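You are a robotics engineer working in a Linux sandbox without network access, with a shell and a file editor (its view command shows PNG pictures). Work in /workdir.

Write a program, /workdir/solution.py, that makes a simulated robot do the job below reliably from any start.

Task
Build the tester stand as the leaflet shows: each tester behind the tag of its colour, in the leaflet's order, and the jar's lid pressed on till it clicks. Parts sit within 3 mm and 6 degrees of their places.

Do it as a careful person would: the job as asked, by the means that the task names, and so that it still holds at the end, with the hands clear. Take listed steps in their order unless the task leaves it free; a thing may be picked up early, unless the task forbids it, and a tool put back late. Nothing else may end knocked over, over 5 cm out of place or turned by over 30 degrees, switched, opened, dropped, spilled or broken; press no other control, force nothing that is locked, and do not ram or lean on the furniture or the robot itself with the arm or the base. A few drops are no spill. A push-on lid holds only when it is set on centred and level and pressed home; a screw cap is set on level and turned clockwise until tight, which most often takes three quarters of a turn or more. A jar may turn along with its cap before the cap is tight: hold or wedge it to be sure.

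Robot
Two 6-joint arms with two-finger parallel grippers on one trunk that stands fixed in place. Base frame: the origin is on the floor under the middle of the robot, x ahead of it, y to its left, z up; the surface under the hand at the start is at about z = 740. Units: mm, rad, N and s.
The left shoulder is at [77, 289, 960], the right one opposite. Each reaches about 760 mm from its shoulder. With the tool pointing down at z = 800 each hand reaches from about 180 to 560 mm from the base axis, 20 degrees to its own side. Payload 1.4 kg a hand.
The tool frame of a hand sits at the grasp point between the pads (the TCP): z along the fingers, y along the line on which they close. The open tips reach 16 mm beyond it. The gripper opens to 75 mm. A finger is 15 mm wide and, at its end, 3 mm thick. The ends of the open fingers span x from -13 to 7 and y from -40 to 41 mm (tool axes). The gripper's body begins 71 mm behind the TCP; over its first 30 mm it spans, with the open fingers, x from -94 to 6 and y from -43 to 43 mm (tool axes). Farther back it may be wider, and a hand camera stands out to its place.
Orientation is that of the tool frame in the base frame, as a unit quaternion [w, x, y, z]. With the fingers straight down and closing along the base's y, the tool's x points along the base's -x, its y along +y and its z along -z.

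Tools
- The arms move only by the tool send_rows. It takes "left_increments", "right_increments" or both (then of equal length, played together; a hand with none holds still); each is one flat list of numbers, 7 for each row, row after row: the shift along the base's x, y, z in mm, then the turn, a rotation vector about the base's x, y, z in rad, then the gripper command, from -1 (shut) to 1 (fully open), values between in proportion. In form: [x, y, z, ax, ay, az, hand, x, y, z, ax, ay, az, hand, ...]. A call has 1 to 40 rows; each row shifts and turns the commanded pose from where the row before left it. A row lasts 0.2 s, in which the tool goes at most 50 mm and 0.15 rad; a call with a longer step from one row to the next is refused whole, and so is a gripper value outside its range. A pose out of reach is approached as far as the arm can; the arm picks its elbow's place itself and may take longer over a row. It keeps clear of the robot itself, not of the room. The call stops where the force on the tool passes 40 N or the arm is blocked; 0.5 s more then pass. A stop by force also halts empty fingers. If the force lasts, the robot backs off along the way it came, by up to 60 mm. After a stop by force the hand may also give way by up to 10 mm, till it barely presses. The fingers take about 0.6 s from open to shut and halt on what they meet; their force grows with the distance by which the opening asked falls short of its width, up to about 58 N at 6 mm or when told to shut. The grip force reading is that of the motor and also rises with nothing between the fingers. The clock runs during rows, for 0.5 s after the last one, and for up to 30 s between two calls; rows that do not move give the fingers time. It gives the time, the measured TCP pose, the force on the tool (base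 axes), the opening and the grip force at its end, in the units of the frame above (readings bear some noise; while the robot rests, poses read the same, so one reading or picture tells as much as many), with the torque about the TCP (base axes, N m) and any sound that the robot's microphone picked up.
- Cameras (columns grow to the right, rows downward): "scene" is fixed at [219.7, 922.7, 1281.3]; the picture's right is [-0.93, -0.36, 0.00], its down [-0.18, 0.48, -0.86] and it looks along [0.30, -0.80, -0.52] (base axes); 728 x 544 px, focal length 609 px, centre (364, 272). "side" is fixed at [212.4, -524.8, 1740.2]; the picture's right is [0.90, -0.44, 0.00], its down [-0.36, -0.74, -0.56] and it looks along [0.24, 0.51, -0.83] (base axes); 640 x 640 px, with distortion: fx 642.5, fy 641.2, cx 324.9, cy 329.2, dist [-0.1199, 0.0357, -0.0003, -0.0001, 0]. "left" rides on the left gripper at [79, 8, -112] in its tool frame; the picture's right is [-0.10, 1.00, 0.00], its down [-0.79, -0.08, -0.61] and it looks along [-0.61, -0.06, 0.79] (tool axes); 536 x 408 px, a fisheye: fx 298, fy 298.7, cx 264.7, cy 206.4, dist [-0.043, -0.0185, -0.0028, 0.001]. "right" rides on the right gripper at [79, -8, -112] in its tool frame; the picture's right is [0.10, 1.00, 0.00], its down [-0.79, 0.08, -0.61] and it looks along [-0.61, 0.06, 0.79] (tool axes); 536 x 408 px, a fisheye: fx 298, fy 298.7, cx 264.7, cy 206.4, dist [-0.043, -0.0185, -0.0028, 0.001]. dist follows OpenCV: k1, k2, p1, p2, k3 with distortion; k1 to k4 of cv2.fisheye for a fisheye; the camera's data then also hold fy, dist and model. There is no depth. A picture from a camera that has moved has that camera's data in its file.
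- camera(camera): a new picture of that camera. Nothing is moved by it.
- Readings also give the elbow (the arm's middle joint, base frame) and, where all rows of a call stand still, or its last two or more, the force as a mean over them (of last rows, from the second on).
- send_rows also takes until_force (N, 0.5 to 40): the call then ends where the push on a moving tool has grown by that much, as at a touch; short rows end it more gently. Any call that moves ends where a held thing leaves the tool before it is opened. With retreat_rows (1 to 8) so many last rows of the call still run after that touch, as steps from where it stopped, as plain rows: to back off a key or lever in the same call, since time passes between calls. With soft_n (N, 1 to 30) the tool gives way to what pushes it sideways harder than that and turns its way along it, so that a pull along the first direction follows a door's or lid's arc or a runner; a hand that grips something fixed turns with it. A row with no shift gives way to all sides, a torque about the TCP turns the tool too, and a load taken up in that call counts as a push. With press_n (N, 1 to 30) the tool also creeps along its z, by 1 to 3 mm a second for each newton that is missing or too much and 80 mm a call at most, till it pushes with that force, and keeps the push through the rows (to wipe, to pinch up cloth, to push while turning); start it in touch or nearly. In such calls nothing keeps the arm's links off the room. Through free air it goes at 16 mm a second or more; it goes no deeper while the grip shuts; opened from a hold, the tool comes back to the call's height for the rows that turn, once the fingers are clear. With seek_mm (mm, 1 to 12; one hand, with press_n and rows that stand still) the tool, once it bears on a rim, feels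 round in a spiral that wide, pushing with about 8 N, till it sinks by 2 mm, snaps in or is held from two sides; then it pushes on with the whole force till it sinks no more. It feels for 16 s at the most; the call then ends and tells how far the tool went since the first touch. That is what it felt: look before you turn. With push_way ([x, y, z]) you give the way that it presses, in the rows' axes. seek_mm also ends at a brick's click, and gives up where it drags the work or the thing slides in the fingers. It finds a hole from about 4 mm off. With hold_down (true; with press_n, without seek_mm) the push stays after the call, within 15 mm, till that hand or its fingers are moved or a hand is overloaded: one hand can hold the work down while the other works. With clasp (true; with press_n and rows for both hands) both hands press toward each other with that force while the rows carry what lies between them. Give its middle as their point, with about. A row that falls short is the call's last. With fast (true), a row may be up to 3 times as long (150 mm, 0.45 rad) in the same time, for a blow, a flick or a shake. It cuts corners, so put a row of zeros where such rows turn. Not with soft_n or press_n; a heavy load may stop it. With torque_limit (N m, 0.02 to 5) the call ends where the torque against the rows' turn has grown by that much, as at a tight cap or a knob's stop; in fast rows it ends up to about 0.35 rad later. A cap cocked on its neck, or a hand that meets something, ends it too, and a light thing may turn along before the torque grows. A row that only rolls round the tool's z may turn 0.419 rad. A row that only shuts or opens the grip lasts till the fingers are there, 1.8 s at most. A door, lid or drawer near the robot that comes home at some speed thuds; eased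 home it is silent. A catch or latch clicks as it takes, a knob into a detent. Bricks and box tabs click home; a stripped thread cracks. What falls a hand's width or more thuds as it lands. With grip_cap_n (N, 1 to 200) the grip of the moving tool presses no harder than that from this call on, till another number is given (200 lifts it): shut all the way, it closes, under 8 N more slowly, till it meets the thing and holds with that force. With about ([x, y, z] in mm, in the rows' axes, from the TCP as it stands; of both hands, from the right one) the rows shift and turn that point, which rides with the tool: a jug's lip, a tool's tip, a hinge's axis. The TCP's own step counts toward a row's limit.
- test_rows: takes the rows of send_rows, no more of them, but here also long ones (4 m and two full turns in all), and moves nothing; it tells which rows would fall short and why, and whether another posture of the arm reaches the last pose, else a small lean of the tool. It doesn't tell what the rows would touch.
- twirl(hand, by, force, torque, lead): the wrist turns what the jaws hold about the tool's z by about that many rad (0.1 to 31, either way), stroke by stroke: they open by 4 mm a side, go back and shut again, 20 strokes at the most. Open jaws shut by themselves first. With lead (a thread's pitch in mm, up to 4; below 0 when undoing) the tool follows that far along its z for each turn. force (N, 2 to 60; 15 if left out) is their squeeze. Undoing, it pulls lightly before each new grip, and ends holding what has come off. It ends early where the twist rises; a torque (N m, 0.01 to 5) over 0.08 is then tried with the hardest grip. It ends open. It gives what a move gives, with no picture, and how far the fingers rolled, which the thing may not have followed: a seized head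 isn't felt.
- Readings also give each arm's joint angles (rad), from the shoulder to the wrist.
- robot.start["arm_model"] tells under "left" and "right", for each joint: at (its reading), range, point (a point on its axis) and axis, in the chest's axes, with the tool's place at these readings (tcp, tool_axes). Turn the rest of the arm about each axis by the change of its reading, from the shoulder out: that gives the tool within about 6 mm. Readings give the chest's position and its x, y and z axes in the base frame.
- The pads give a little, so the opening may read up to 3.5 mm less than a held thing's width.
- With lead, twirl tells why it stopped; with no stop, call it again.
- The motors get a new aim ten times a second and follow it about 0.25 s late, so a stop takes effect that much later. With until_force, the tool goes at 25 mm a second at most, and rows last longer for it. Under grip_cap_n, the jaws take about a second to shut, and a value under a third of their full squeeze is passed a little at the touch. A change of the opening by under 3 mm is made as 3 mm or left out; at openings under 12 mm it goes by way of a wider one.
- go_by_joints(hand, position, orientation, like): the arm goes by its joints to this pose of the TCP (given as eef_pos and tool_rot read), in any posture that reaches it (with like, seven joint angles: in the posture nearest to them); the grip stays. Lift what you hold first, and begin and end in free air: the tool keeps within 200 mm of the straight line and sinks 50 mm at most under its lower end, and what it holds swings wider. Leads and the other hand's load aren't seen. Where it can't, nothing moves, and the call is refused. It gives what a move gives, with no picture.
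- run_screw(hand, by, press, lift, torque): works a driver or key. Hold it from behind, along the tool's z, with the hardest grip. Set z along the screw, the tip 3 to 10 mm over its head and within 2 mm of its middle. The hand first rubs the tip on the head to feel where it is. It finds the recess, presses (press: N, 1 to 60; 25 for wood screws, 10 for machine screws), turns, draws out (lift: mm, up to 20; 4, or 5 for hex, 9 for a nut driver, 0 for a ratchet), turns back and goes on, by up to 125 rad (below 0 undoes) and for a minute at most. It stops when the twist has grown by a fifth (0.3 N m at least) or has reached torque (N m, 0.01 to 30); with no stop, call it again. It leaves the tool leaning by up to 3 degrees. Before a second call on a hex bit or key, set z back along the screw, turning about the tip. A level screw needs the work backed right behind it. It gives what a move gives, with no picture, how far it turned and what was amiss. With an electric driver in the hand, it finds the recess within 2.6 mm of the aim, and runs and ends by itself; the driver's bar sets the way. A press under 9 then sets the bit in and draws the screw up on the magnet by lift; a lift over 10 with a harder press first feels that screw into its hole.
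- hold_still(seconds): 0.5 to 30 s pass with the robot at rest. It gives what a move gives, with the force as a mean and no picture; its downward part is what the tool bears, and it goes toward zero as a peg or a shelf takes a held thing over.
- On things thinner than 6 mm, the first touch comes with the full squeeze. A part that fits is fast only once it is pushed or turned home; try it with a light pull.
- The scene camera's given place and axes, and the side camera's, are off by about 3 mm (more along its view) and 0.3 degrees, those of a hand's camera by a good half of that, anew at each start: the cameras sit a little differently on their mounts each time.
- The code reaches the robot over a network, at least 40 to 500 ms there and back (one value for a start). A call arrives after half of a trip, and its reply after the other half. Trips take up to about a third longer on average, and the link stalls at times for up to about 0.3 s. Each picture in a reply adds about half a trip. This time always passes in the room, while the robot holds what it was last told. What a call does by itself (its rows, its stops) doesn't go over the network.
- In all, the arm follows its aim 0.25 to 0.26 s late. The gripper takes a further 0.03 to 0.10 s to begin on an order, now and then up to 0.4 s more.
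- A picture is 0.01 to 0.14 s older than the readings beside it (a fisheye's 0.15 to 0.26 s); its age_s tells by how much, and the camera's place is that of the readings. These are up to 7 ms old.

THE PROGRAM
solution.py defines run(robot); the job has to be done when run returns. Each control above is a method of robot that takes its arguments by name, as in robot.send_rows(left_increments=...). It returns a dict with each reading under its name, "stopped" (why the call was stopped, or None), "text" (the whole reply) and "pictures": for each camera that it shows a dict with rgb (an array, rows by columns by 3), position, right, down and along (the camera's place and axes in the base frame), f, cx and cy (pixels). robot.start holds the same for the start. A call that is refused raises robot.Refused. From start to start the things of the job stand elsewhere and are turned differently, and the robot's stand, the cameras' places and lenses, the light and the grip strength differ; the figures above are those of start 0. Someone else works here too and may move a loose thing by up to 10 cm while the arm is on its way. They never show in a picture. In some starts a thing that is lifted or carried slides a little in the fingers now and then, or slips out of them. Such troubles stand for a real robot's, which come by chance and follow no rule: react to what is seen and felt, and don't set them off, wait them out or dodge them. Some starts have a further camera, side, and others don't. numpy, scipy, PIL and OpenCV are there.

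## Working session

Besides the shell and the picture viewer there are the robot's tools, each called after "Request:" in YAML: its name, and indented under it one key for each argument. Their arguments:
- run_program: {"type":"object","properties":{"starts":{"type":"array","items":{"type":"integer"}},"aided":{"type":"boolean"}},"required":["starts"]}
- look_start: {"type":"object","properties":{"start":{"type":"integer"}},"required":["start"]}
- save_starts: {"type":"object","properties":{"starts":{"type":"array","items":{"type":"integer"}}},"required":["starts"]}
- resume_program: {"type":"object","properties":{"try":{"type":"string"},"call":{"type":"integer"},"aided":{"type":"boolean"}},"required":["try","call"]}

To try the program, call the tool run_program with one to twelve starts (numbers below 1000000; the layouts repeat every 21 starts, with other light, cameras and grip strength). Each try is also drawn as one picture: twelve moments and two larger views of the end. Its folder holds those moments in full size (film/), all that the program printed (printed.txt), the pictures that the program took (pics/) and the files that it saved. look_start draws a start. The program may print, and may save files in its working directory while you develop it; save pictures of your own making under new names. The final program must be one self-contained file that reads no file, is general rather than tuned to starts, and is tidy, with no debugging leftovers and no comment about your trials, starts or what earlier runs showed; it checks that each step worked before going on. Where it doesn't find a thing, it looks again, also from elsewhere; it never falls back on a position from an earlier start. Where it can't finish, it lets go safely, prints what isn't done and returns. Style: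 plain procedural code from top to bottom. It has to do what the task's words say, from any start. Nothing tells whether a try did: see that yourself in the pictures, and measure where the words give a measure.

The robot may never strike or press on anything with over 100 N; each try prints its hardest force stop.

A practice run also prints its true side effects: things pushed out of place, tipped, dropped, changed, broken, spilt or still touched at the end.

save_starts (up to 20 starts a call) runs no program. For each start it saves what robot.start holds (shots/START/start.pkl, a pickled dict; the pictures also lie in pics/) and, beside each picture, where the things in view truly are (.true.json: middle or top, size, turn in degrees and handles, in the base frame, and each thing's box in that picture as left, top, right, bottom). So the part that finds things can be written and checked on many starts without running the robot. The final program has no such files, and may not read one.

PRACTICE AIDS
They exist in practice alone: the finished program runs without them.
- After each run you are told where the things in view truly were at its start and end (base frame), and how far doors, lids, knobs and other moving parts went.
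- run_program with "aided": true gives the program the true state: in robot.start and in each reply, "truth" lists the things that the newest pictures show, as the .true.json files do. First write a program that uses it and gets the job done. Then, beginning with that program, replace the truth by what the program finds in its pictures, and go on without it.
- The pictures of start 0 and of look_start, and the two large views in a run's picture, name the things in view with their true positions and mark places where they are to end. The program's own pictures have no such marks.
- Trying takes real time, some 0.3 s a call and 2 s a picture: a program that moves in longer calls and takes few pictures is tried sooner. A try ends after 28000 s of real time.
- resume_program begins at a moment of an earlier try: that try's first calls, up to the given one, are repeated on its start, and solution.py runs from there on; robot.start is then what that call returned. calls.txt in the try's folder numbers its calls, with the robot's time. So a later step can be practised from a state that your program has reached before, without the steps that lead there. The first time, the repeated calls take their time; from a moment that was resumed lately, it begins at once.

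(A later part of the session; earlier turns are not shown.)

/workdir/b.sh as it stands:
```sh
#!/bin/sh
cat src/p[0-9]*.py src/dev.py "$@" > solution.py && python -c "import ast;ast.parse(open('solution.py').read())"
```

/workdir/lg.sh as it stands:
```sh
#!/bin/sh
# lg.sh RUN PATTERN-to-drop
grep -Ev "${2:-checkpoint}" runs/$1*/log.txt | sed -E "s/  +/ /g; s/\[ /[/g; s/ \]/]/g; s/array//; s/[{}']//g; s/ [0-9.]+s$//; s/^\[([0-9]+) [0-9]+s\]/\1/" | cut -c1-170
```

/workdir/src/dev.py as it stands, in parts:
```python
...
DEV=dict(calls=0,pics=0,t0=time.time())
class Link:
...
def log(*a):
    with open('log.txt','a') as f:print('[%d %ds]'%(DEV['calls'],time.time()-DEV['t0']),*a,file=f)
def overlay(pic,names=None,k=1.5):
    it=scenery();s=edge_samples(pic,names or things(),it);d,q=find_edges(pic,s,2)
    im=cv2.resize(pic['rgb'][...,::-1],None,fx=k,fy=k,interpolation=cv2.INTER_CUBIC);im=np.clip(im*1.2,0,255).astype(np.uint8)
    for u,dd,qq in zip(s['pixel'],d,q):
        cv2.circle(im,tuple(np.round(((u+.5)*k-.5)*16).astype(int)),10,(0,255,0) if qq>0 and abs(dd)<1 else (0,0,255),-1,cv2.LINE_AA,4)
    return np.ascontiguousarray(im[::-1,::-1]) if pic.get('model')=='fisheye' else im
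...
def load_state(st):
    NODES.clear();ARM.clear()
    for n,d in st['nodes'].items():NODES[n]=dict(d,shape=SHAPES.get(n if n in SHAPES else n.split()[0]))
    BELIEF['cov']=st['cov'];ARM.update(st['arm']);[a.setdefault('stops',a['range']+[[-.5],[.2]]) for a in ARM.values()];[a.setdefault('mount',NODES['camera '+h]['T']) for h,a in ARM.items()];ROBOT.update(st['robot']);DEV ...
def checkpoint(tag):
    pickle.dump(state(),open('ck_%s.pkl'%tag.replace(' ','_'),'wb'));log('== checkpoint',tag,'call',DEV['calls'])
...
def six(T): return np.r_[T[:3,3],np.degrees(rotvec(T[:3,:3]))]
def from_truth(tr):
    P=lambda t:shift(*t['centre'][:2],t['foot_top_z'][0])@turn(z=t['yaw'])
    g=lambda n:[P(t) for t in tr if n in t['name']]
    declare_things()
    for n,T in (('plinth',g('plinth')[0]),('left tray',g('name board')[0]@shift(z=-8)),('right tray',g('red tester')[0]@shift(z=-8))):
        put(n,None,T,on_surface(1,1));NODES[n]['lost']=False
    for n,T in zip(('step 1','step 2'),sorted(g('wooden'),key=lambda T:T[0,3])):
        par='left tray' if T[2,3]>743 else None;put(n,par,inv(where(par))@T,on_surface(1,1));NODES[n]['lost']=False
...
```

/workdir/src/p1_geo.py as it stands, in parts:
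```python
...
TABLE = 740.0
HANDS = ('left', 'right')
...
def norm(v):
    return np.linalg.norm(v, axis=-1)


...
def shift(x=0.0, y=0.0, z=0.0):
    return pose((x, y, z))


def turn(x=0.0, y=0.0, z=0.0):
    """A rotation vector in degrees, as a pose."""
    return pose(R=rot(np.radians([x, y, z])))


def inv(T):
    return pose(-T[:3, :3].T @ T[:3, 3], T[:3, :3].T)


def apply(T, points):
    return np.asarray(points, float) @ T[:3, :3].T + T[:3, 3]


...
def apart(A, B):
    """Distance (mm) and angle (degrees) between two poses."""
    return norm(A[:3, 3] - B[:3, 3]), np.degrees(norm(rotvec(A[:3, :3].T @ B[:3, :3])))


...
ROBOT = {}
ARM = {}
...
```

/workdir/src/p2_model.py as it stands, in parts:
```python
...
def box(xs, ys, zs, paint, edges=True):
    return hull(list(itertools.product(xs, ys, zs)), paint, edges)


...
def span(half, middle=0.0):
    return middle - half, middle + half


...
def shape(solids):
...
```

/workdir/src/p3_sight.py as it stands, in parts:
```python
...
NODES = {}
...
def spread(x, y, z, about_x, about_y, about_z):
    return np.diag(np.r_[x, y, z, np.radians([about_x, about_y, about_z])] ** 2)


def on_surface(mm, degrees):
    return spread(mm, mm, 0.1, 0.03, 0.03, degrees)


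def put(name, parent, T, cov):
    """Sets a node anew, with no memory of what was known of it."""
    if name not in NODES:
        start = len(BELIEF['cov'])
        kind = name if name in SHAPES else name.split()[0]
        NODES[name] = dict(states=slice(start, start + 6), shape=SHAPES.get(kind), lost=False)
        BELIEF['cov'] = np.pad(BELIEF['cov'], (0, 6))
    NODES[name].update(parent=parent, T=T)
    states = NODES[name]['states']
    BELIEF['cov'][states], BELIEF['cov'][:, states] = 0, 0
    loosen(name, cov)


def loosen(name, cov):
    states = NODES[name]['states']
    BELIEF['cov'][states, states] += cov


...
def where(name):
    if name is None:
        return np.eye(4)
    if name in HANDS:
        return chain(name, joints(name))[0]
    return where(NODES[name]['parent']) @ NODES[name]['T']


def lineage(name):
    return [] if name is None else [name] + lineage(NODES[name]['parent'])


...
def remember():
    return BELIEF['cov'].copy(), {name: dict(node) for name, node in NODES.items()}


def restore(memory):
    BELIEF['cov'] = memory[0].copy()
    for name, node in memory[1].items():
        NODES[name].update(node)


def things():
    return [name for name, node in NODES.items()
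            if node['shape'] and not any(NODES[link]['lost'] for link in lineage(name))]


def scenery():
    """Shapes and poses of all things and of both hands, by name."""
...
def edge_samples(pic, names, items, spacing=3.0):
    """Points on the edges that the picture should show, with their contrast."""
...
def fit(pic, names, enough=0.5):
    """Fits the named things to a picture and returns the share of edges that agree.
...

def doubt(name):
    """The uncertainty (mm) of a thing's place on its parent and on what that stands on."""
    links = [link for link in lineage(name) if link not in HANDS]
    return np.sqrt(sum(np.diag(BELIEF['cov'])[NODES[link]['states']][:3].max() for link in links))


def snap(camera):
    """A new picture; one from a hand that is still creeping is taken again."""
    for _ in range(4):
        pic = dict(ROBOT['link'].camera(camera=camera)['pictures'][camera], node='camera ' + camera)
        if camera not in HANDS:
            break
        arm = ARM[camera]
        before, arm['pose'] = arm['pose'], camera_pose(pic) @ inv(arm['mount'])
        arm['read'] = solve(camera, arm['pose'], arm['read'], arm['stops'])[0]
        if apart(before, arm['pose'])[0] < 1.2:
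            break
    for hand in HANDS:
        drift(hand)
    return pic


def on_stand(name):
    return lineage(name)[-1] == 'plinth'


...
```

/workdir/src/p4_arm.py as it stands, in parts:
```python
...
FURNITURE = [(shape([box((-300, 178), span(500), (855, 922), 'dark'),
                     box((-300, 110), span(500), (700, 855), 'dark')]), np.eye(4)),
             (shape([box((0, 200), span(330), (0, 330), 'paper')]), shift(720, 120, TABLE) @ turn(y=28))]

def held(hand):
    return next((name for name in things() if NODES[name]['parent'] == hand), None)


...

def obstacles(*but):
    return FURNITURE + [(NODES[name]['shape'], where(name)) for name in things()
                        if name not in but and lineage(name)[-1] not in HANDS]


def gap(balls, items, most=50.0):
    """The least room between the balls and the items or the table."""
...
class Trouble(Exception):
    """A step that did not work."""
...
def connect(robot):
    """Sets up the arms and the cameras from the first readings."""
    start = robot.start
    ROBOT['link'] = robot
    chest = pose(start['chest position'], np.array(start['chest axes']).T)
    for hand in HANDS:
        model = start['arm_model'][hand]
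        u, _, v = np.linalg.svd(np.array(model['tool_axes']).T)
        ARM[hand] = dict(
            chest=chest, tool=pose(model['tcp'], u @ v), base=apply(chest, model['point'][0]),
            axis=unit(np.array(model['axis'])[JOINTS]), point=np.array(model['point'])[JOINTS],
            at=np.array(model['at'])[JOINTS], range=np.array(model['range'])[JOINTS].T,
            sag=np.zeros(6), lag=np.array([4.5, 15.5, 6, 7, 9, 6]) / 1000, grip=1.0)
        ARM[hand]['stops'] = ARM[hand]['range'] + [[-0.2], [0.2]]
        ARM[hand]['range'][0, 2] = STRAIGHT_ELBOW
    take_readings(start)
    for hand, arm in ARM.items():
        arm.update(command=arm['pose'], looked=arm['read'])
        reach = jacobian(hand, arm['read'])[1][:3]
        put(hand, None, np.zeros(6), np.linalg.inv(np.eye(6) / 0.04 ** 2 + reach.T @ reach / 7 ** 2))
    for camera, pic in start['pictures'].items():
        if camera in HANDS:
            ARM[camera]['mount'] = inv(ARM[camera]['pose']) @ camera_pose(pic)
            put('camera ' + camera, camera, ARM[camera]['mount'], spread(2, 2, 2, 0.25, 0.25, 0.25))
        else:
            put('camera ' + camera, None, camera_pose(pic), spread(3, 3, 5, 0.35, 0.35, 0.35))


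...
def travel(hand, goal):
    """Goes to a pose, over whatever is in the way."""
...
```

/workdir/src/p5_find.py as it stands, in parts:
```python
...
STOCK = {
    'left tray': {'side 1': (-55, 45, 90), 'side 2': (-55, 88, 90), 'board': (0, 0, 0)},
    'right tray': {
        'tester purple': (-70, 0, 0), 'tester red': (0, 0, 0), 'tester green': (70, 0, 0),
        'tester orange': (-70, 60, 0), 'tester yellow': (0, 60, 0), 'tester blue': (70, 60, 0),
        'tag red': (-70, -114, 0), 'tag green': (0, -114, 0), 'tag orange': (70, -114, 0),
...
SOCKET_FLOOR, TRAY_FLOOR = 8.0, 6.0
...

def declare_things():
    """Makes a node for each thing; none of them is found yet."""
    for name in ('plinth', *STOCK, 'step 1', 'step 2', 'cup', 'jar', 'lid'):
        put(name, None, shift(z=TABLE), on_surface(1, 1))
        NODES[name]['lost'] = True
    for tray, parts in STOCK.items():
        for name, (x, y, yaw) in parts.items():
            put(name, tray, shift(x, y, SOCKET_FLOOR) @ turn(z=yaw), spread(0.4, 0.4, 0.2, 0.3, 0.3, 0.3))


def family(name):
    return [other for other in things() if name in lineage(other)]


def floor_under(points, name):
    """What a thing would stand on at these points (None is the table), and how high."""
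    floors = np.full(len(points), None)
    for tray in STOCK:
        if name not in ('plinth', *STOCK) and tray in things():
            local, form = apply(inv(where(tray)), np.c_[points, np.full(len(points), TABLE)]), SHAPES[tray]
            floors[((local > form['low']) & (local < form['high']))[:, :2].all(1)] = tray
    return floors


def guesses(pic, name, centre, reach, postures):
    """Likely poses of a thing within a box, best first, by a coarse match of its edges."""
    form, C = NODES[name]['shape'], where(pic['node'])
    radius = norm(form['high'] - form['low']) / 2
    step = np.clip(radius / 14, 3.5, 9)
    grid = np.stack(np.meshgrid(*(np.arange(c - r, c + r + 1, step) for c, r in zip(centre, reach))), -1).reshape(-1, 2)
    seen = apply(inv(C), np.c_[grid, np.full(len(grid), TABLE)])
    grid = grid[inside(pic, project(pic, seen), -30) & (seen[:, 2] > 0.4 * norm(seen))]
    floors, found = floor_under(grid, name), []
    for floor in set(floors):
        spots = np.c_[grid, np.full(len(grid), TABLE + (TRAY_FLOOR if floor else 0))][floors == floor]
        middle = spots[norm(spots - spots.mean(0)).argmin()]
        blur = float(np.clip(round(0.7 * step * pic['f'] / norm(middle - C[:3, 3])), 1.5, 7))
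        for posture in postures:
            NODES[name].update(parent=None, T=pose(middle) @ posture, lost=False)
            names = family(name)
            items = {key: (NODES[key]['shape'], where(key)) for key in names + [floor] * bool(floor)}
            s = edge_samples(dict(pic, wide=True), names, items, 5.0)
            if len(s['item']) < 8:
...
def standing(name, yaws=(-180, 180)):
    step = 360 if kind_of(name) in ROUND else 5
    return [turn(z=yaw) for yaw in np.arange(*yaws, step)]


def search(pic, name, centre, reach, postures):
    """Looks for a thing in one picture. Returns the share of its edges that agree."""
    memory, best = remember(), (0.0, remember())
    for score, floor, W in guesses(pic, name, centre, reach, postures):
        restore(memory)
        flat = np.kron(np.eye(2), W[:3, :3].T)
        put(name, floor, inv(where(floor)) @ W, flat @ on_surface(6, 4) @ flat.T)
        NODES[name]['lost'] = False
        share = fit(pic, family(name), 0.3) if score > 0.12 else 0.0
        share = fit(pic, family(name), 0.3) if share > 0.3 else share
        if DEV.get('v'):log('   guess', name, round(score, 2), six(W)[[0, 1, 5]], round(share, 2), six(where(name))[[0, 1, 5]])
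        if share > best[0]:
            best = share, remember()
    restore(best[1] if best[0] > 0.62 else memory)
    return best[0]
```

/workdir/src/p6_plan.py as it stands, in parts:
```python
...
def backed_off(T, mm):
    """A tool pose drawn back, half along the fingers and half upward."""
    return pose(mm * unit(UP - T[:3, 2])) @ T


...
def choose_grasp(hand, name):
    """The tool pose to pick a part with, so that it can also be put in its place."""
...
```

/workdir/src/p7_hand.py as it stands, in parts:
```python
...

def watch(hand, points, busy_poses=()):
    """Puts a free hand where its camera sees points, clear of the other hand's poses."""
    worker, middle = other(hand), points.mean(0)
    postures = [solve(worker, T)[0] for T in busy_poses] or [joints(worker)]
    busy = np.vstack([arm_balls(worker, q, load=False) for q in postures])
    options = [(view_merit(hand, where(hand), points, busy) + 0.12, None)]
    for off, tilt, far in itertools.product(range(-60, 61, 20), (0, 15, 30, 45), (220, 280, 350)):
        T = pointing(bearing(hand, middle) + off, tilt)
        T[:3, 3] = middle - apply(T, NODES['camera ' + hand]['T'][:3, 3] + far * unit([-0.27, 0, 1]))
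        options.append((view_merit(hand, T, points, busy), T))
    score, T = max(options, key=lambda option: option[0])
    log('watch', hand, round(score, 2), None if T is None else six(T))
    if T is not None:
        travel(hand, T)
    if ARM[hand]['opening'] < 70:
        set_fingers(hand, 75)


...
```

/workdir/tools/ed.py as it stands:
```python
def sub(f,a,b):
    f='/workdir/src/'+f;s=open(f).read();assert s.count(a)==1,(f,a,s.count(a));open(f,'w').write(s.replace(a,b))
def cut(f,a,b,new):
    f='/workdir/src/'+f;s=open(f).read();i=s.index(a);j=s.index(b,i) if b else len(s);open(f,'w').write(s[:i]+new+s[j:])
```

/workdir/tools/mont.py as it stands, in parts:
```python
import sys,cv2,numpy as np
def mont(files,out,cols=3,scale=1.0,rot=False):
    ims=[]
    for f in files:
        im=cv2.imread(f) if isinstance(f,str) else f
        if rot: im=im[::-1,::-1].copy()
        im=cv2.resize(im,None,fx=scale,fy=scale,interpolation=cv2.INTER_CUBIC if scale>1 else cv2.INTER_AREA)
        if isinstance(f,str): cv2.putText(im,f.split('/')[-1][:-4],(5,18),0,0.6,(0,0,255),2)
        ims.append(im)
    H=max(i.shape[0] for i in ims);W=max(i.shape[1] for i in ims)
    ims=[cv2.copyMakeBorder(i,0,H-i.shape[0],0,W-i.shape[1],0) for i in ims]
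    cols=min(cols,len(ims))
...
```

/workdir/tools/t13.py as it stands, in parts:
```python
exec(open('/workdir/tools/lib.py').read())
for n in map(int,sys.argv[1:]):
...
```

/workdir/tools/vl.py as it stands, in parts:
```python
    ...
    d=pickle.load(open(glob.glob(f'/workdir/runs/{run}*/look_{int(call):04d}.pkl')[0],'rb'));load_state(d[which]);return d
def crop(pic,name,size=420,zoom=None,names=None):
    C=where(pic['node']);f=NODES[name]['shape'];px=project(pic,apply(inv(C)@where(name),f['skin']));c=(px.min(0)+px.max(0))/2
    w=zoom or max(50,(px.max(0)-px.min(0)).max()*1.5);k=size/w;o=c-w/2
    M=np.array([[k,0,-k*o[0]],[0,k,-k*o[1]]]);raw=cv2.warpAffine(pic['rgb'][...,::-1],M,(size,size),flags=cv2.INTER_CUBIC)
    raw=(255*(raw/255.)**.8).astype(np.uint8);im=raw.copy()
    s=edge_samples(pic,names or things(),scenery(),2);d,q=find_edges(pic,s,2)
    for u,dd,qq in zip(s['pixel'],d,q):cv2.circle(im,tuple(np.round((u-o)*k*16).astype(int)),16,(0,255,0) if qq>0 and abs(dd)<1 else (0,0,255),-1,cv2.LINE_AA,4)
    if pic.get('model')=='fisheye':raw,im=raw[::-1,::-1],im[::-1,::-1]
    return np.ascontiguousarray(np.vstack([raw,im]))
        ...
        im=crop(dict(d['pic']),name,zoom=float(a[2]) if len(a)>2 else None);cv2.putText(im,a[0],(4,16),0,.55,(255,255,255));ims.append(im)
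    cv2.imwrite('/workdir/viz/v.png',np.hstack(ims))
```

```bash
cd /workdir && mkdir -p bak && cp -r src bak/src_a && cat > /tmp/e1.py <<'E'
exec(open('/workdir/tools/ed.py').read())
# ---- sight
cut('p3_sight.py','def doubt(name):','def snap(camera)','')
cut('p3_sight.py','def on_stand(name):',None,'''def family(name):
    return [member for member in things() if name in lineage(member)]


def look(camera, *wanted):
    """Takes a picture and fits the known things to it, largest group first, then the wanted ones."""
    pic, items, shares = snap(camera), scenery(), {}
    for name in things():
        loosen(name, spread(0.03, 0.03, 0.003, 0.001, 0.001, 0.02))
    groups = {root: [name for name in family(root) if name not in wanted] for root in things()
              if NODES[root]['parent'] is None and root not in wanted}
    sizes = {root: edge_samples(pic, names, items)['sure'].sum() for root, names in groups.items()}
    roots = [root for root in sorted(sizes, key=sizes.get, reverse=True) if sizes[root] > 15]
    for enough in (0.62, 0.55):
        shares = {root: fit(pic, groups[root], enough) for root in roots}
        if not shares or max(shares.values()) > enough or camera not in HANDS:
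            break
        loosen(camera, np.eye(6) * 0.012 ** 2)
    pic['astray'] = [root for root in roots if shares[root] < 0.45 and sizes[root] > 50]
    pic['share'] = {**shares, **{name: fit(pic, family(name)) for name in wanted}}
    return pic
''')
# ---- arm
sub('p4_arm.py','''def obstacles(*but):
    return FURNITURE + [(NODES[name]['shape'], where(name)) for name in things()
                        if name not in but and lineage(name)[-1] not in HANDS]
''','''def obstacles(*but):
    """What the arms keep clear of; while a tall thing isn't found, that is the whole table."""
    unknown = [UNKNOWN] * any(NODES[name]['lost'] for name in ('plinth', *STOCK))
    return FURNITURE + unknown + [(NODES[name]['shape'], where(name)) for name in things()
                                  if name not in but and lineage(name)[-1] not in HANDS]
''')
sub('p4_arm.py','''

def held(hand):''','''UNKNOWN = shape([box((300, 900), span(700), (TABLE, 915), 'table')]), np.eye(4)


def held(hand):''')
sub('p4_arm.py',"    ROBOT['link'] = robot\n","    ROBOT.update(link=robot, fixed=[camera for camera in start['pictures'] if camera not in HANDS])\n")
sub('p4_arm.py','''            put('camera ' + camera, camera, ARM[camera]['mount'], spread(2, 2, 2, 0.25, 0.25, 0.25))
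''','''            put('camera ' + camera, camera, ARM[camera]['mount'], spread(2, 2, 2, 0.25, 0.25, 0.25))
            fit(dict(pic, node='camera ' + camera), [camera + ' +', camera + ' -'])
''')
# ---- find
cut('p5_find.py','def declare_things():','def guesses(','''def declare_things():
    """Makes a node for each thing; none of them is found yet."""
    for name in ('right tray', 'left tray', 'plinth', 'jar', 'lid', 'cup', 'step 1', 'step 2'):
        put(name, None, shift(z=TABLE), on_surface(1, 1))
        NODES[name].update(lost=True, seen=False)
    for tray, parts in STOCK.items():
        for name, (x, y, yaw) in parts.items():
            put(name, tray, shift(x, y, SOCKET_FLOOR) @ turn(z=yaw), spread(0.4, 0.4, 0.2, 0.3, 0.3, 0.3))


def over(name, points, margin=0.0):
    """Which points of the table lie under a thing."""
    local, form = apply(inv(where(name)), np.c_[points, np.full(len(points), TABLE)]), NODES[name]['shape']
    return ((local > form['low'] - margin) & (local < form['high'] + margin))[:, :2].all(1)


def floor_under(points, name):
    """What a thing would stand on at these points: a tray, the table (None), or 'taken'."""
    floors = np.full(len(points), None)
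    for tray in STOCK:
        if tray in things():
            floors[over(tray, points)] = 'taken' if name in ('plinth', *STOCK) else tray
    for thing in things():
        if thing not in STOCK and lineage(thing)[-1] not in HANDS:
            floors[over(thing, points, 10)] = 'taken'
    return floors


''')
sub('p5_find.py',"    for floor in set(floors):\n","    for floor in set(floors) - {'taken'}:\n")
cut('p5_find.py','def search(pic',None,'''def search(pic, name, centre, reach, postures):
    """Looks for a lost thing in one picture and returns whether it was found."""
    memory, best = remember(), (0.0, None)
    last = [(1.0, NODES[name]['parent'], where(name))] * NODES[name]['seen']
    for score, floor, W in last + guesses(pic, name, centre, reach, postures):
        restore(memory)
        flat = np.kron(np.eye(2), W[:3, :3].T)
        put(name, floor, inv(where(floor)) @ W, flat @ on_surface(6, 4) @ flat.T)
        NODES[name].update(lost=False, seen=True)
        share = fit(pic, family(name), 0.3) if score > 0.12 else 0.0
        share = fit(pic, family(name), 0.3) if share > 0.3 else share
        log('   guess', name, round(score, 2), six(W)[[0, 1, 5]].round(), round(share, 2), six(where(name))[[0, 1, 5]].round())
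        if share > best[0]:
            best = share, remember()
        if share > 0.9:
            break
    restore(best[1] if best[0] > 0.7 else memory)
    return best[0] > 0.7


def hunting_ground(name):
    """The middle and the half size of the part of the table where a thing is looked for first."""
    if NODES[name]['seen']:
        return where(name)[:2, 3], np.array([125.0, 125.0])
    if name in ('cup', 'jar', 'lid'):
        return where('left tray' if name == 'cup' else 'right tray')[:2, 3], np.array([150.0, 150.0])
    x, y, *reach = {'right tray': (590, -220, 100, 170), 'left tray': (560, 420, 100, 170),
                    'plinth': (500, 100, 130, 180)}.get(name, (420, 380, 190, 200))
    return np.array([x, y], float), np.array(reach, float)


def find(name):
    """Looks for a lost thing with the fixed cameras, and with a hand's from several places."""
    centre, reach = hunting_ground(name)
    postures = standing(name, (-120, -59) if name in STOCK else (-180, 180))
    views = [(0, 0), *ROBOT['fixed'], (-0.7, -0.4), (0.3, 0.7), (0.3, -0.7), (-0.7, 0.7)]
    if name in ('plinth', *STOCK):
        views.sort(key=lambda view: view not in ROBOT['fixed'])
    for count, view in enumerate(views):
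        camera = view
        if view not in ROBOT['fixed']:
            spot = np.r_[centre + view * reach, TABLE + 15]
            camera = min(HANDS, key=lambda hand: norm(spot - ARM[hand]['base']) + 1000 * bool(held(hand)))
            watch(camera, spot + list(itertools.product((-90, 0, 90), (-90, 0, 90), [0])), stay=not any(view))
        if search(look(camera), name, centre, reach + 100 * (count > 2), postures):
            return
    raise Trouble(f'the {name} cannot be found')


def find_lost():
    for name in [name for name, node in NODES.items() if node['lost']]:
        find(name)


def expect(camera, name):
    """Looks at a thing; if it, or what it stands on, is not where it was, that counts as lost."""
    pic, root = look(camera, name), lineage(name)[-1]
    if pic['share'][name] < 0.5:
        NODES[root if root in pic['astray'] else name]['lost'] = True
        raise Trouble(f'the {name} is not where it was')
''')
sub('p2_model.py' if 'def put(' in open('/workdir/src/p2_model.py').read() else 'p3_sight.py',"lost=False)","lost=False, seen=True)")
sub('p7_hand.py','def watch(hand, points, busy_poses=()):','def watch(hand, points, busy_poses=(), stay=True):')
sub('p7_hand.py',"+ 0.12, None)]","+ (0.12 if stay else -0.5), None)]")
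sub('p7_hand.py',"(220, 280, 350)","(220, 280, 350, 430)")
E
grep -n "def put(" src/*.py; python /tmp/e1.py && cat > dev/r3.py <<'E'
def report():
    tr=DEV['start truth'];P=lambda t:shift(*t['centre'][:2],t['foot_top_z'][0])@turn(z=t['yaw'])
    o=[]
    for n,key,T in (('plinth','plinth',np.eye(4)),('left tray','name board',shift(z=8)),('right tray','red tester',shift(z=8)),('step 1','wooden',np.eye(4)),('step 2','wooden',np.eye(4))):
        c=[apart(where(n)@T,P(t)) for t in tr if key in t['name']]
        o.append(n[:2]+(' %d/%d'%min(c) if c and not NODES[n]['lost'] else ' --'))
    for n in ('cup','jar','lid'):o.append('%s %s %s'%(n,(NODES[n]['parent'] or 'T')[0],'--' if NODES[n]['lost'] else NODES[n]['T'][:2,3].round().astype(int).tolist()))
    log('FOUND',' | '.join(o))
def run(robot):
    DEV['start truth']=robot.start['truth']
    connect(Link(robot));declare_things()
    try:find_lost()
    except Trouble as e:log('TROUBLE',e)
    report();checkpoint('found')
E
./b.sh dev/r3.py
```

```text
src/p3_sight.py:19:def put(name, parent, T, cov):
```

Request:
run_program:
  starts: [0,1,2,4]
  aided: true

```text
start 0: the program ran to its end; ended at 30 s after 14 calls; force stops 0; side effects: none; picture: runs/015_start0/film.png
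truly, at the start (base frame, mm): pink stone plinth middle [520.0, 94.0, 750.0], turned 31.0 degrees; stepped side middle [619.0, 451.0, 825.0], turned 4.0 degrees; stepped side middle [662.0, 454.0, 825.0], turned 4.0 degrees; wooden step middle [320.0, 409.0, 748.0], turned -101.0 degrees; wooden step middle [516.0, 389.0, 754.0], turned -86.0 degrees; name board middle [578.0, 393.0, 778.0], turned -86.0 degrees; red scent tag middle [475.0, -191.0, 763.0], turned -95.0 degrees; red tester middle [583.0, -270.0, 784.0], turned -95.0 degrees; orange scent tag middle [463.0, -331.0, 763.0], turned -95.0 degrees; orange tester middle [649.0, -206.0, 784.0], turned -95.0 degrees; yellow scent tag middle [435.0, -188.0, 763.0], turned -95.0 degrees; yellow tester middle [643.0, -275.0, 784.0], turned -95.0 degrees; green scent tag middle [469.0, -261.0, 763.0], turned -95.0 degrees; green tester middle [577.0, -340.0, 784.0], turned -95.0 degrees; blue scent tag middle [424.0, -327.0, 763.0], turned -95.0 degrees; blue tester middle [637.0, -345.0, 784.0], turned -95.0 degrees
truly, at the end (base frame, mm): pink stone plinth middle [520.0, 94.0, 750.0], turned 31.0 degrees; stepped side middle [619.0, 451.0, 825.0], turned 4.0 degrees; stepped side middle [662.0, 454.0, 825.0], turned 4.0 degrees; wooden step middle [320.0, 409.0, 748.0], turned -101.0 degrees; wooden step middle [516.0, 389.0, 754.0], turned -86.0 degrees; name board middle [578.0, 393.0, 778.0], turned -86.0 degrees; red scent tag middle [475.0, -191.0, 763.0], turned -95.0 degrees; red tester middle [583.0, -270.0, 784.0], turned -95.0 degrees; orange scent tag middle [463.0, -331.0, 763.0], turned -95.0 degrees; orange tester middle [649.0, -206.0, 784.0], turned -95.0 degrees; yellow scent tag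 middle [435.0, -188.0, 763.0], turned -95.0 degrees; yellow tester middle [643.0, -275.0, 784.0], turned -95.0 degrees; green scent tag middle [469.0, -261.0, 763.0], turned -95.0 degrees; green tester middle [577.0, -340.0, 784.0], turned -95.0 degrees; blue scent tag middle [424.0, -327.0, 763.0], turned -95.0 degrees; blue tester middle [637.0, -345.0, 784.0], turned -95.0 degrees

start 1: the program ran to its end; ended at 33 s after 14 calls; force stops 0; side effects: none; picture: runs/015_start1/film.png
truly, at the start (base frame, mm): pink stone plinth middle [500.0, 124.0, 750.0], turned -5.0 degrees; stepped side middle [622.0, 446.0, 825.0], turned 2.0 degrees; stepped side middle [665.0, 447.0, 825.0], turned 2.0 degrees; wooden step middle [440.0, 386.0, 754.0], turned -88.0 degrees; wooden step middle [516.0, 388.0, 754.0], turned -88.0 degrees; name board middle [578.0, 390.0, 778.0], turned -88.0 degrees; red scent tag middle [473.0, -114.0, 763.0], turned -90.0 degrees; red tester middle [586.0, -185.0, 784.0], turned -90.0 degrees; orange scent tag middle [472.0, -254.0, 763.0], turned -90.0 degrees; orange tester middle [647.0, -115.0, 784.0], turned -90.0 degrees; yellow scent tag middle [433.0, -114.0, 763.0], turned -90.0 degrees; yellow tester middle [646.0, -185.0, 784.0], turned -90.0 degrees; green scent tag middle [472.0, -184.0, 763.0], turned -90.0 degrees; green tester middle [586.0, -255.0, 784.0], turned -90.0 degrees; blue scent tag middle [432.0, -254.0, 763.0], turned -90.0 degrees; blue tester middle [646.0, -255.0, 784.0], turned -90.0 degrees
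truly, at the end (base frame, mm): pink stone plinth middle [500.0, 124.0, 750.0], turned -5.0 degrees; stepped side middle [622.0, 446.0, 825.0], turned 2.0 degrees; stepped side middle [665.0, 447.0, 825.0], turned 2.0 degrees; wooden step middle [440.0, 386.0, 754.0], turned -88.0 degrees; wooden step middle [516.0, 388.0, 754.0], turned -88.0 degrees; name board middle [578.0, 390.0, 778.0], turned -88.0 degrees; red scent tag middle [473.0, -114.0, 763.0], turned -90.0 degrees; red tester middle [586.0, -185.0, 784.0], turned -90.0 degrees; orange scent tag middle [472.0, -254.0, 763.0], turned -90.0 degrees; orange tester middle [647.0, -115.0, 784.0], turned -90.0 degrees; yellow scent tag middle [433.0, -114.0, 763.0], turned -90.0 degrees; yellow tester middle [646.0, -185.0, 784.0], turned -90.0 degrees; green scent tag middle [472.0, -184.0, 763.0], turned -90.0 degrees; green tester middle [586.0, -255.0, 784.0], turned -90.0 degrees; blue scent tag middle [432.0, -254.0, 763.0], turned -90.0 degrees; blue tester middle [646.0, -255.0, 784.0], turned -90.0 degrees

start 2: the program ran to its end; ended at 35 s after 14 calls; force stops 0; side effects: none; picture: runs/015_start2/film.png
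truly, at the start (base frame, mm): pink stone plinth middle [520.0, 186.0, 750.0], turned 179.0 degrees; stepped side middle [601.0, 568.0, 825.0], turned 7.0 degrees; stepped side middle [643.0, 573.0, 825.0], turned 7.0 degrees; wooden step middle [426.0, 491.0, 754.0], turned -83.0 degrees; wooden step middle [501.0, 500.0, 754.0], turned -83.0 degrees; name board middle [563.0, 508.0, 778.0], turned -83.0 degrees; red scent tag middle [480.0, -58.0, 763.0], turned -92.0 degrees; red tester middle [592.0, -131.0, 784.0], turned -92.0 degrees; orange scent tag middle [476.0, -198.0, 763.0], turned -92.0 degrees; orange tester middle [654.0, -63.0, 784.0], turned -92.0 degrees; yellow scent tag middle [440.0, -56.0, 763.0], turned -92.0 degrees; yellow tester middle [652.0, -133.0, 784.0], turned -92.0 degrees; green scent tag middle [478.0, -128.0, 763.0], turned -92.0 degrees; green tester middle [590.0, -201.0, 784.0], turned -92.0 degrees; blue scent tag middle [436.0, -196.0, 763.0], turned -92.0 degrees; blue tester middle [650.0, -202.0, 784.0], turned -92.0 degrees
truly, at the end (base frame, mm): pink stone plinth middle [520.0, 186.0, 750.0], turned 179.0 degrees; stepped side middle [601.0, 568.0, 825.0], turned 7.0 degrees; stepped side middle [643.0, 573.0, 825.0], turned 7.0 degrees; wooden step middle [426.0, 491.0, 754.0], turned -83.0 degrees; wooden step middle [501.0, 500.0, 754.0], turned -83.0 degrees; name board middle [563.0, 508.0, 778.0], turned -83.0 degrees; red scent tag middle [480.0, -58.0, 763.0], turned -92.0 degrees; red tester middle [592.0, -131.0, 784.0], turned -92.0 degrees; orange scent tag middle [476.0, -198.0, 763.0], turned -92.0 degrees; orange tester middle [654.0, -63.0, 784.0], turned -92.0 degrees; yellow scent tag middle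 [440.0, -56.0, 763.0], turned -92.0 degrees; yellow tester middle [652.0, -133.0, 784.0], turned -92.0 degrees; green scent tag middle [478.0, -128.0, 763.0], turned -92.0 degrees; green tester middle [590.0, -201.0, 784.0], turned -92.0 degrees; blue scent tag middle [436.0, -196.0, 763.0], turned -92.0 degrees; blue tester middle [650.0, -202.0, 784.0], turned -92.0 degrees

start 4: the program ran to its end; ended at 34 s after 14 calls; force stops 0; side effects: none; picture: runs/015_start4/film.png
truly, at the start (base frame, mm): pink stone plinth middle [544.0, 119.0, 750.0], turned 62.0 degrees; stepped side middle [614.0, 479.0, 825.0], turned 2.0 degrees; stepped side middle [657.0, 480.0, 825.0], turned 2.0 degrees; wooden step middle [292.0, 381.0, 748.0], turned 85.0 degrees; wooden step middle [509.0, 421.0, 754.0], turned -88.0 degrees; name board middle [571.0, 423.0, 778.0], turned -88.0 degrees; red scent tag middle [485.0, -169.0, 763.0], turned -88.0 degrees; red tester middle [601.0, -236.0, 784.0], turned -88.0 degrees; orange scent tag middle [490.0, -309.0, 763.0], turned -88.0 degrees; orange tester middle [659.0, -164.0, 784.0], turned -88.0 degrees; yellow scent tag middle [445.0, -171.0, 763.0], turned -88.0 degrees; yellow tester middle [661.0, -234.0, 784.0], turned -88.0 degrees; green scent tag middle [487.0, -239.0, 763.0], turned -88.0 degrees; green tester middle [604.0, -306.0, 784.0], turned -88.0 degrees; blue scent tag middle [450.0, -311.0, 763.0], turned -88.0 degrees; blue tester middle [664.0, -304.0, 784.0], turned -88.0 degrees
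truly, at the end (base frame, mm): pink stone plinth middle [544.0, 119.0, 750.0], turned 62.0 degrees; stepped side middle [614.0, 479.0, 825.0], turned 2.0 degrees; stepped side middle [657.0, 480.0, 825.0], turned 2.0 degrees; wooden step middle [292.0, 381.0, 748.0], turned 85.0 degrees; wooden step middle [509.0, 421.0, 754.0], turned -88.0 degrees; name board middle [571.0, 423.0, 778.0], turned -88.0 degrees; red scent tag middle [485.0, -169.0, 763.0], turned -88.0 degrees; red tester middle [601.0, -236.0, 784.0], turned -88.0 degrees; orange scent tag middle [490.0, -309.0, 763.0], turned -88.0 degrees; orange tester middle [659.0, -164.0, 784.0], turned -88.0 degrees; yellow scent tag middle [445.0, -171.0, 763.0], turned -88.0 degrees; yellow tester middle [661.0, -234.0, 784.0], turned -88.0 degrees; green scent tag middle [487.0, -239.0, 763.0], turned -88.0 degrees; green tester middle [604.0, -306.0, 784.0], turned -88.0 degrees; blue scent tag middle [450.0, -311.0, 763.0], turned -88.0 degrees; blue tester middle [664.0, -304.0, 784.0], turned -88.0 degrees
```

```bash
cd /workdir && grep -h -E "FOUND|TROUBLE" runs/015*/log.txt; ./lg.sh 015_start4
```

```text
[14 39s] FOUND pl 8/0 | le 7/0 | ri 9/0 | st 7/0 | st 6/0 | cup l [47, 52] | jar r [-92, -94] | lid r [40, -64]
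[14 39s] FOUND pl 2/0 | le 3/0 | ri 3/0 | st 3/0 | st 3/0 | cup T [677, 282] | jar r [-35, -63] | lid r [40, -64]
[14 33s] FOUND pl 6/0 | le 6/0 | ri 7/0 | st 5/179 | st 5/0 | cup l [56, 38] | jar r [-58, -61] | lid r [40, -64]
[14 43s] FOUND pl 6/0 | le 5/0 | ri 6/0 | st 5/0 | st 5/0 | cup T [653, 326] | jar r [-39, -63] | lid r [40, -64]
1 look scene 
1 guess right tray 0.78 [598. -219. -90.] 0.94 [602. -226. -88.]
2 look scene right tray: 0.94
2 guess left tray 0.87 [568. 430. -90.] 0.89 [570. 431. -88.]
2 guess left tray 0.54 [658. 439. -90.] 0.42 [661. 436. -88.]
2 guess left tray 0.49 [595. 421. -70.] 0.14 [595. 421. -70.]
2 guess left tray 0.4 [622. 430. -75.] 0.32 [621. 432. -88.]
2 guess left tray 0.39 [577. 457. -80.] 0.89 [572. 438. -88.]
2 guess left tray 0.35 [568. 466. -110.] 0.11 [568. 466. -110.]
3 look scene left tray: 0.89, right tray: 0.94
3 guess plinth 0.38 [514. 172. -105.] 0.16 [514. 172. -105.]
3 guess plinth 0.35 [514. 181. -125.] 0.33 [512. 174. -119.]
3 guess plinth 0.34 [460. 64. -105.] 0.17 [460. 64. -105.]
3 guess plinth 0.33 [523. 82. 80.] 0.42 [521. 82. 63.]
3 guess plinth 0.33 [559. 91. -95.] 0.15 [559. 91. -95.]
3 guess plinth 0.32 [523. 28. 175.] 0.13 [523. 28. 175.]
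4 look side right tray: 0.78, left tray: 0.73
4 guess plinth 0.57 [550. 127. 60.] 0.97 [544. 125. 62.]
4 watch right 0.26 [530.31 -382.16 908.45 -77.2 115.87 31.98]
6 look right right tray: 0.81, plinth: 0.84, left tray: 0.83
6 guess jar 0.61 [637. -132. 180.] -1.0 [637. -132. 180.]
6 guess jar 0.53 [508. -128. 180.] 0.47 [511. -135. 180.]
6 guess jar 0.51 [581. -121. 180.] -1.0 [581. -121. 180.]
6 guess jar 0.51 [686. -170. 180.] -1.0 [686. -170. 180.]
7 look scene left tray: 0.89, plinth: 0.95, right tray: 0.93
7 guess jar 0.97 [658. -352. 180.] -1.0 [658. -352. 180.]
7 guess jar 0.91 [683. -338. 180.] -1.0 [683. -338. 180.]
7 guess jar 0.91 [536. -195. 180.] 0.94 [537. -196. -180.]
7 watch right 0.4 None
8 look right right tray: 0.8, plinth: 0.85, left tray: 0.78
8 guess lid 1.0 [538. -272. 180.] 1.0 [538. -273. 180.]
8 watch left 0.1 [558.7 401.56 853.8 -69.28 135.54 18.56]
10 look left left tray: 0.66
10 guess cup 0.42 [640. 324. 180.] 0.68 [642. 325. 180.]
10 guess cup 0.28 [500. 457. 180.] 0.19 [500. 457. 180.]
10 guess cup 0.2 [703. 338. 180.] 0.21 [703. 338. 180.]
10 guess cup 0.19 [700. 475. 180.] -1.0 [700. 475. 180.]
10 guess cup 0.18 [682. 331. 180.] 0.73 [652. 327. -180.]
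10 guess cup 0.18 [693. 335. 180.] 0.12 [693. 335. 180.]
10 watch left 0.55 [379.14 414.24 843.14 55.2 125.49 -22.86]
12 look left left tray: 0.87, plinth: 0.9, right tray: 0.88
12 guess step 1 0.8 [507. 426. -95.] 0.97 [511. 427. -88.]
12 watch left 0.45 None
13 look left left tray: 0.96, plinth: 0.88, right tray: 0.87
13 guess step 2 0.51 [499. 267. 70.] 0.17 [499. 267. 70.]
13 guess step 2 0.51 [293. 275. 90.] 0.42 [286. 271. 86.]
13 guess step 2 0.47 [499. 299. 85.] 0.16 [499. 299. 85.]
13 guess step 2 0.45 [491. 243. 70.] 0.16 [491. 243. 70.]
13 guess step 2 0.43 [499. 267. -110.] 0.12 [499. 267. -110.]
13 guess step 2 0.43 [285. 323. 80.] 0.65 [289. 327. 85.]
14 look scene left tray: 0.92, right tray: 0.9, plinth: 0.98, cup: 0.21
14 guess step 2 0.9 [293. 386. 85.] 0.95 [294. 386. 85.]
14 FOUND pl 6/0 | le 5/0 | ri 6/0 | st 5/0 | st 5/0 | cup T [653, 326] | jar r [-39, -63] | lid r [40, -64]
```

```bash
cd /workdir && cat > tools/vf.py <<'E'
# vf.py RUN:call ... -> viz/v.png  whole pictures with the final state's things overlaid
exec(open('/workdir/tools/lib.py').read())
ims=[]
for a in sys.argv[1:]:
    r,c=a.split(':')[:2];d=pickle.load(open(glob.glob(f'/workdir/runs/{r}*/look_{int(c):04d}.pkl')[0],'rb'));load_state(d['after']);pic=dict(d['pic'])
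    if a.endswith(':o'):im=overlay(pic,k=1.3)
    else:
        im=cv2.resize(pic['rgb'][...,::-1],None,fx=1.3,fy=1.3,interpolation=cv2.INTER_CUBIC);im=np.ascontiguousarray(im[::-1,::-1]) if pic.get('model')=='fisheye' else im
    cv2.putText(im,a,(4,16),0,.55,(0,0,255));ims.append(im)
mont(ims,'/workdir/viz/v.png',2)
E
./lg.sh 015_start0 | grep -E "look|jar"; python tools/vf.py 015_start4:6 015_start4:10 015_start4:13 015_start0:6
```

```text
1 look scene 
2 look scene right tray: 0.94
3 look scene left tray: 0.88, right tray: 0.94
5 look right right tray: 0.84, plinth: 0.88, left tray: 0.9
5 guess jar 0.56 [502. -155. 180.] 0.46 [515. -154. 180.]
5 guess jar 0.54 [631. -169. 180.] -1.0 [631. -169. 180.]
5 guess jar 0.52 [516. -155. 180.] 0.75 [499. -163. -180.]
5 guess jar 0.49 [477. -337. 180.] 0.29 [477. -337. 180.]
6 look right right tray: 0.83, plinth: 0.89, left tray: 0.92
8 look left left tray: 0.76, plinth: 0.99
9 look scene left tray: 0.88, plinth: 0.97, right tray: 0.69
11 look left left tray: 0.84, plinth: 0.89, right tray: 0.86
13 look left left tray: 0.89, plinth: 0.97, right tray: 0.88
14 look scene left tray: 0.87, right tray: 0.82, plinth: 0.96
14 FOUND pl 8/0 | le 7/0 | ri 9/0 | st 7/0 | st 6/0 | cup l [47, 52] | jar r [-92, -94] | lid r [40, -64]
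```

View /workdir/viz/v.png

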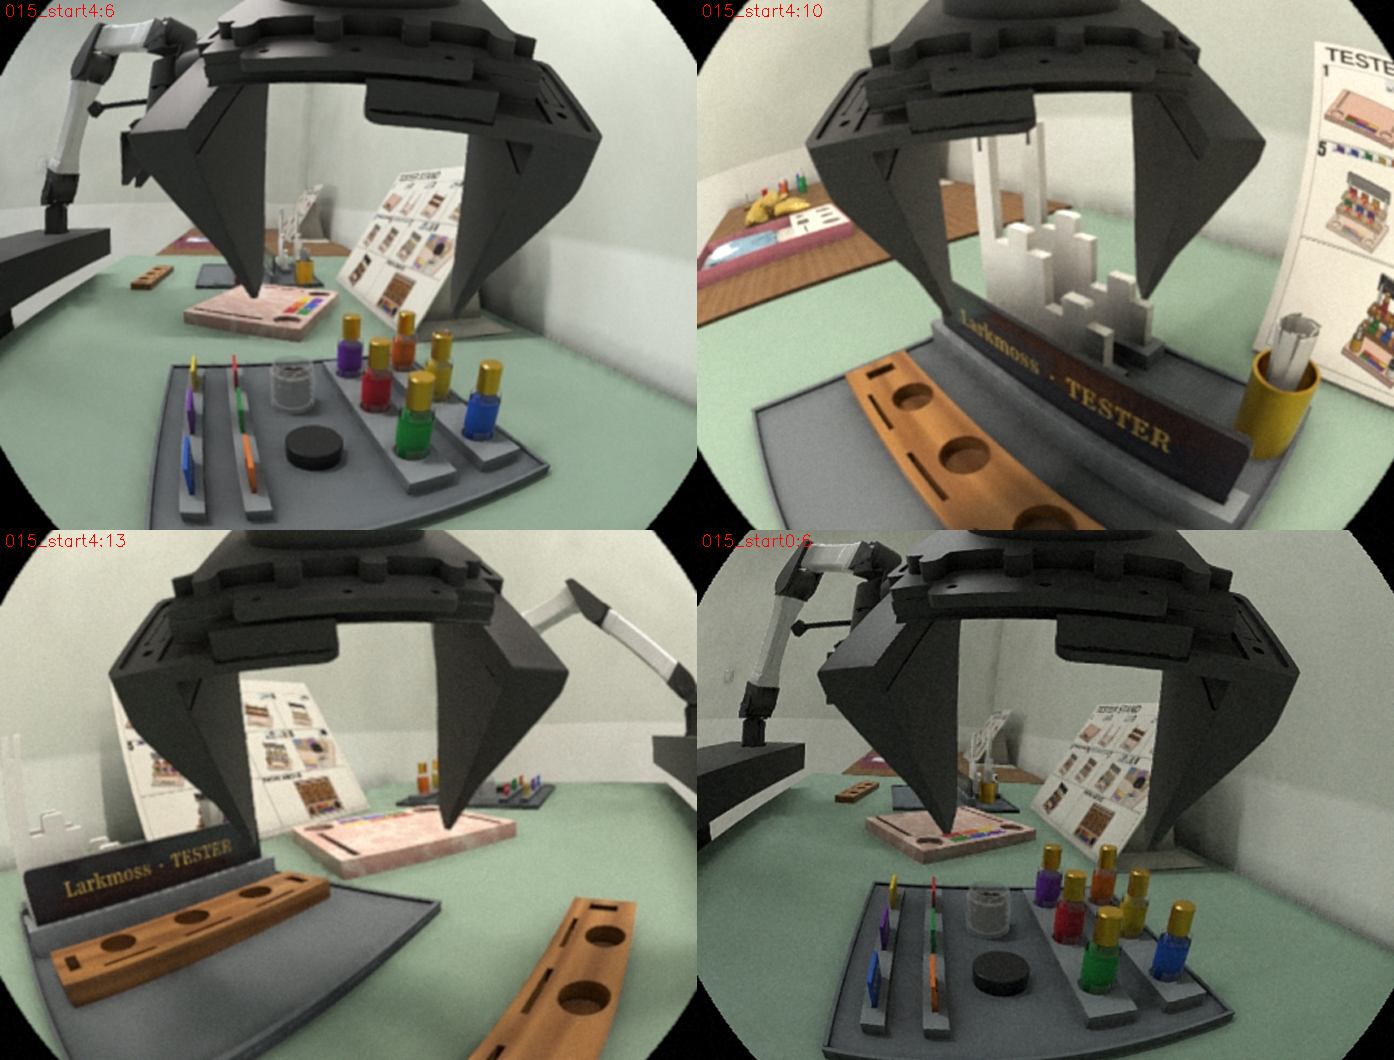

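```bash
cd /workdir && cat > /tmp/e2.py <<'E'
exec(open('/workdir/tools/ed.py').read())
sub('p7_hand.py','def watch(hand, points, busy_poses=(), stay=True):','def watch(hand, points, busy_poses=(), tilts=(0, 15, 30, 45), stay=0.12):')
sub('p7_hand.py',"+ (0.12 if stay else -0.5), None)]","+ stay, None)]")
sub('p7_hand.py',"(0, 15, 30, 45), (220","tilts, (220")
sub('p5_find.py',"[0])), stay=not any(view))","[0])),\n                  tilts=(0, 10), stay=-0.5 if any(view) else 0.02)")
E
python /tmp/e2.py; cat > dev/r4.py <<'E'
def run(robot):
    connect(Link(robot));from_truth(robot.start['truth'])
    for n,p,xy in (('jar','right tray',(-40,-64)),('lid','right tray',(40,-64)),('cup','left tray',(98,76))):
        put(n,p,shift(*xy,6),on_surface(5,1));NODES[n]['lost']=False
    for h,n in (('right','jar'),('left','cup')):
        pts=where(n)[:3,3]+list(itertools.product((-90,0,90),(-90,0,90),[0]))
        watch(h,pts,tilts=(0,10),stay=-.5);look(h,n)
        for k in ((n,'lid') if n=='jar' else (n,)):
            T=choose_grasp(h,k)[3]
            for d in (120,60,30):
                travel(h,backed_off(T,d));look(h,k)
    look('scene','jar');look('side','jar')
E
./b.sh dev/r4.py
```

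```text
(no output)
```

Request:
run_program:
  starts: [4]
  aided: true

```text
start 4: the program ran to its end; ended at 31 s after 24 calls; force stops 0; side effects: none; picture: runs/016_start4/film.png
truly, at the start (base frame, mm): pink stone plinth middle [544.0, 119.0, 750.0], turned 62.0 degrees; stepped side middle [614.0, 479.0, 825.0], turned 2.0 degrees; stepped side middle [657.0, 480.0, 825.0], turned 2.0 degrees; wooden step middle [292.0, 381.0, 748.0], turned 85.0 degrees; wooden step middle [509.0, 421.0, 754.0], turned -88.0 degrees; name board middle [571.0, 423.0, 778.0], turned -88.0 degrees; red scent tag middle [485.0, -169.0, 763.0], turned -88.0 degrees; red tester middle [601.0, -236.0, 784.0], turned -88.0 degrees; orange scent tag middle [490.0, -309.0, 763.0], turned -88.0 degrees; orange tester middle [659.0, -164.0, 784.0], turned -88.0 degrees; yellow scent tag middle [445.0, -171.0, 763.0], turned -88.0 degrees; yellow tester middle [661.0, -234.0, 784.0], turned -88.0 degrees; green scent tag middle [487.0, -239.0, 763.0], turned -88.0 degrees; green tester middle [604.0, -306.0, 784.0], turned -88.0 degrees; blue scent tag middle [450.0, -311.0, 763.0], turned -88.0 degrees; blue tester middle [664.0, -304.0, 784.0], turned -88.0 degrees
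truly, at the end (base frame, mm): pink stone plinth middle [544.0, 119.0, 750.0], turned 62.0 degrees; stepped side middle [614.0, 479.0, 825.0], turned 2.0 degrees; stepped side middle [657.0, 480.0, 825.0], turned 2.0 degrees; wooden step middle [292.0, 381.0, 748.0], turned 85.0 degrees; wooden step middle [509.0, 421.0, 754.0], turned -88.0 degrees; name board middle [571.0, 423.0, 778.0], turned -88.0 degrees; red scent tag middle [485.0, -169.0, 763.0], turned -88.0 degrees; red tester middle [601.0, -236.0, 784.0], turned -88.0 degrees; orange scent tag middle [490.0, -309.0, 763.0], turned -88.0 degrees; orange tester middle [659.0, -164.0, 784.0], turned -88.0 degrees; yellow scent tag middle [445.0, -171.0, 763.0], turned -88.0 degrees; yellow tester middle [661.0, -234.0, 784.0], turned -88.0 degrees; green scent tag middle [487.0, -239.0, 763.0], turned -88.0 degrees; green tester middle [604.0, -306.0, 784.0], turned -88.0 degrees; blue scent tag middle [450.0, -311.0, 763.0], turned -88.0 degrees; blue tester middle [664.0, -304.0, 784.0], turned -88.0 degrees
```

```bash
cd /workdir && ./lg.sh 016_start4; sed -i 's/def crop(pic,name,size=420/def crop(pic,name,size=int(os.environ.get("S",420))/' tools/vl.py; S=240 python tools/vl.py 016_start4 $(grep -E "look.*(jar)" runs/016_start4/log.txt | sed -E 's/^\[([0-9]+).*/\1/')
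```

```text
0 watch right -0.01 [533.48 -189.35 850.25 -74.99 153.56 6.56]
2 look right right tray: 0.77, plinth: 0.87, step 1: 0.87, left tray: 0.97, jar: 0.92
4 look right right tray: 0.85, plinth: 0.95, left tray: 0.83, jar: 0.94
6 look right right tray: 0.82, plinth: 0.86, left tray: 0.88, jar: 0.87
8 look right right tray: 0.83, plinth: 0.81, left tray: 0.87, jar: 0.78
10 look right right tray: 0.88, plinth: 0.95, lid: 0.92
12 look right right tray: 0.85, plinth: 0.85, lid: 0.81
14 look right right tray: 0.83, plinth: 0.9, lid: 0.58
14 watch left -1.1 None
15 look left left tray: 0.93, plinth: 0.91, right tray: 0.8, step 1: 0.87, cup: -1.0
17 look left left tray: 0.51, plinth: 0.85, cup: 0.44
20 look left left tray: 0.66, plinth: 0.81, cup: 0.37
22 look left left tray: 0.75, plinth: 0.79, cup: 0.42
23 look scene left tray: 0.89, step 1: 0.97, plinth: 0.99, right tray: 0.92, jar: 1.0
24 look side left tray: 0.89, plinth: 0.96, right tray: 0.61, step 1: 0.85, jar: -1.0
```

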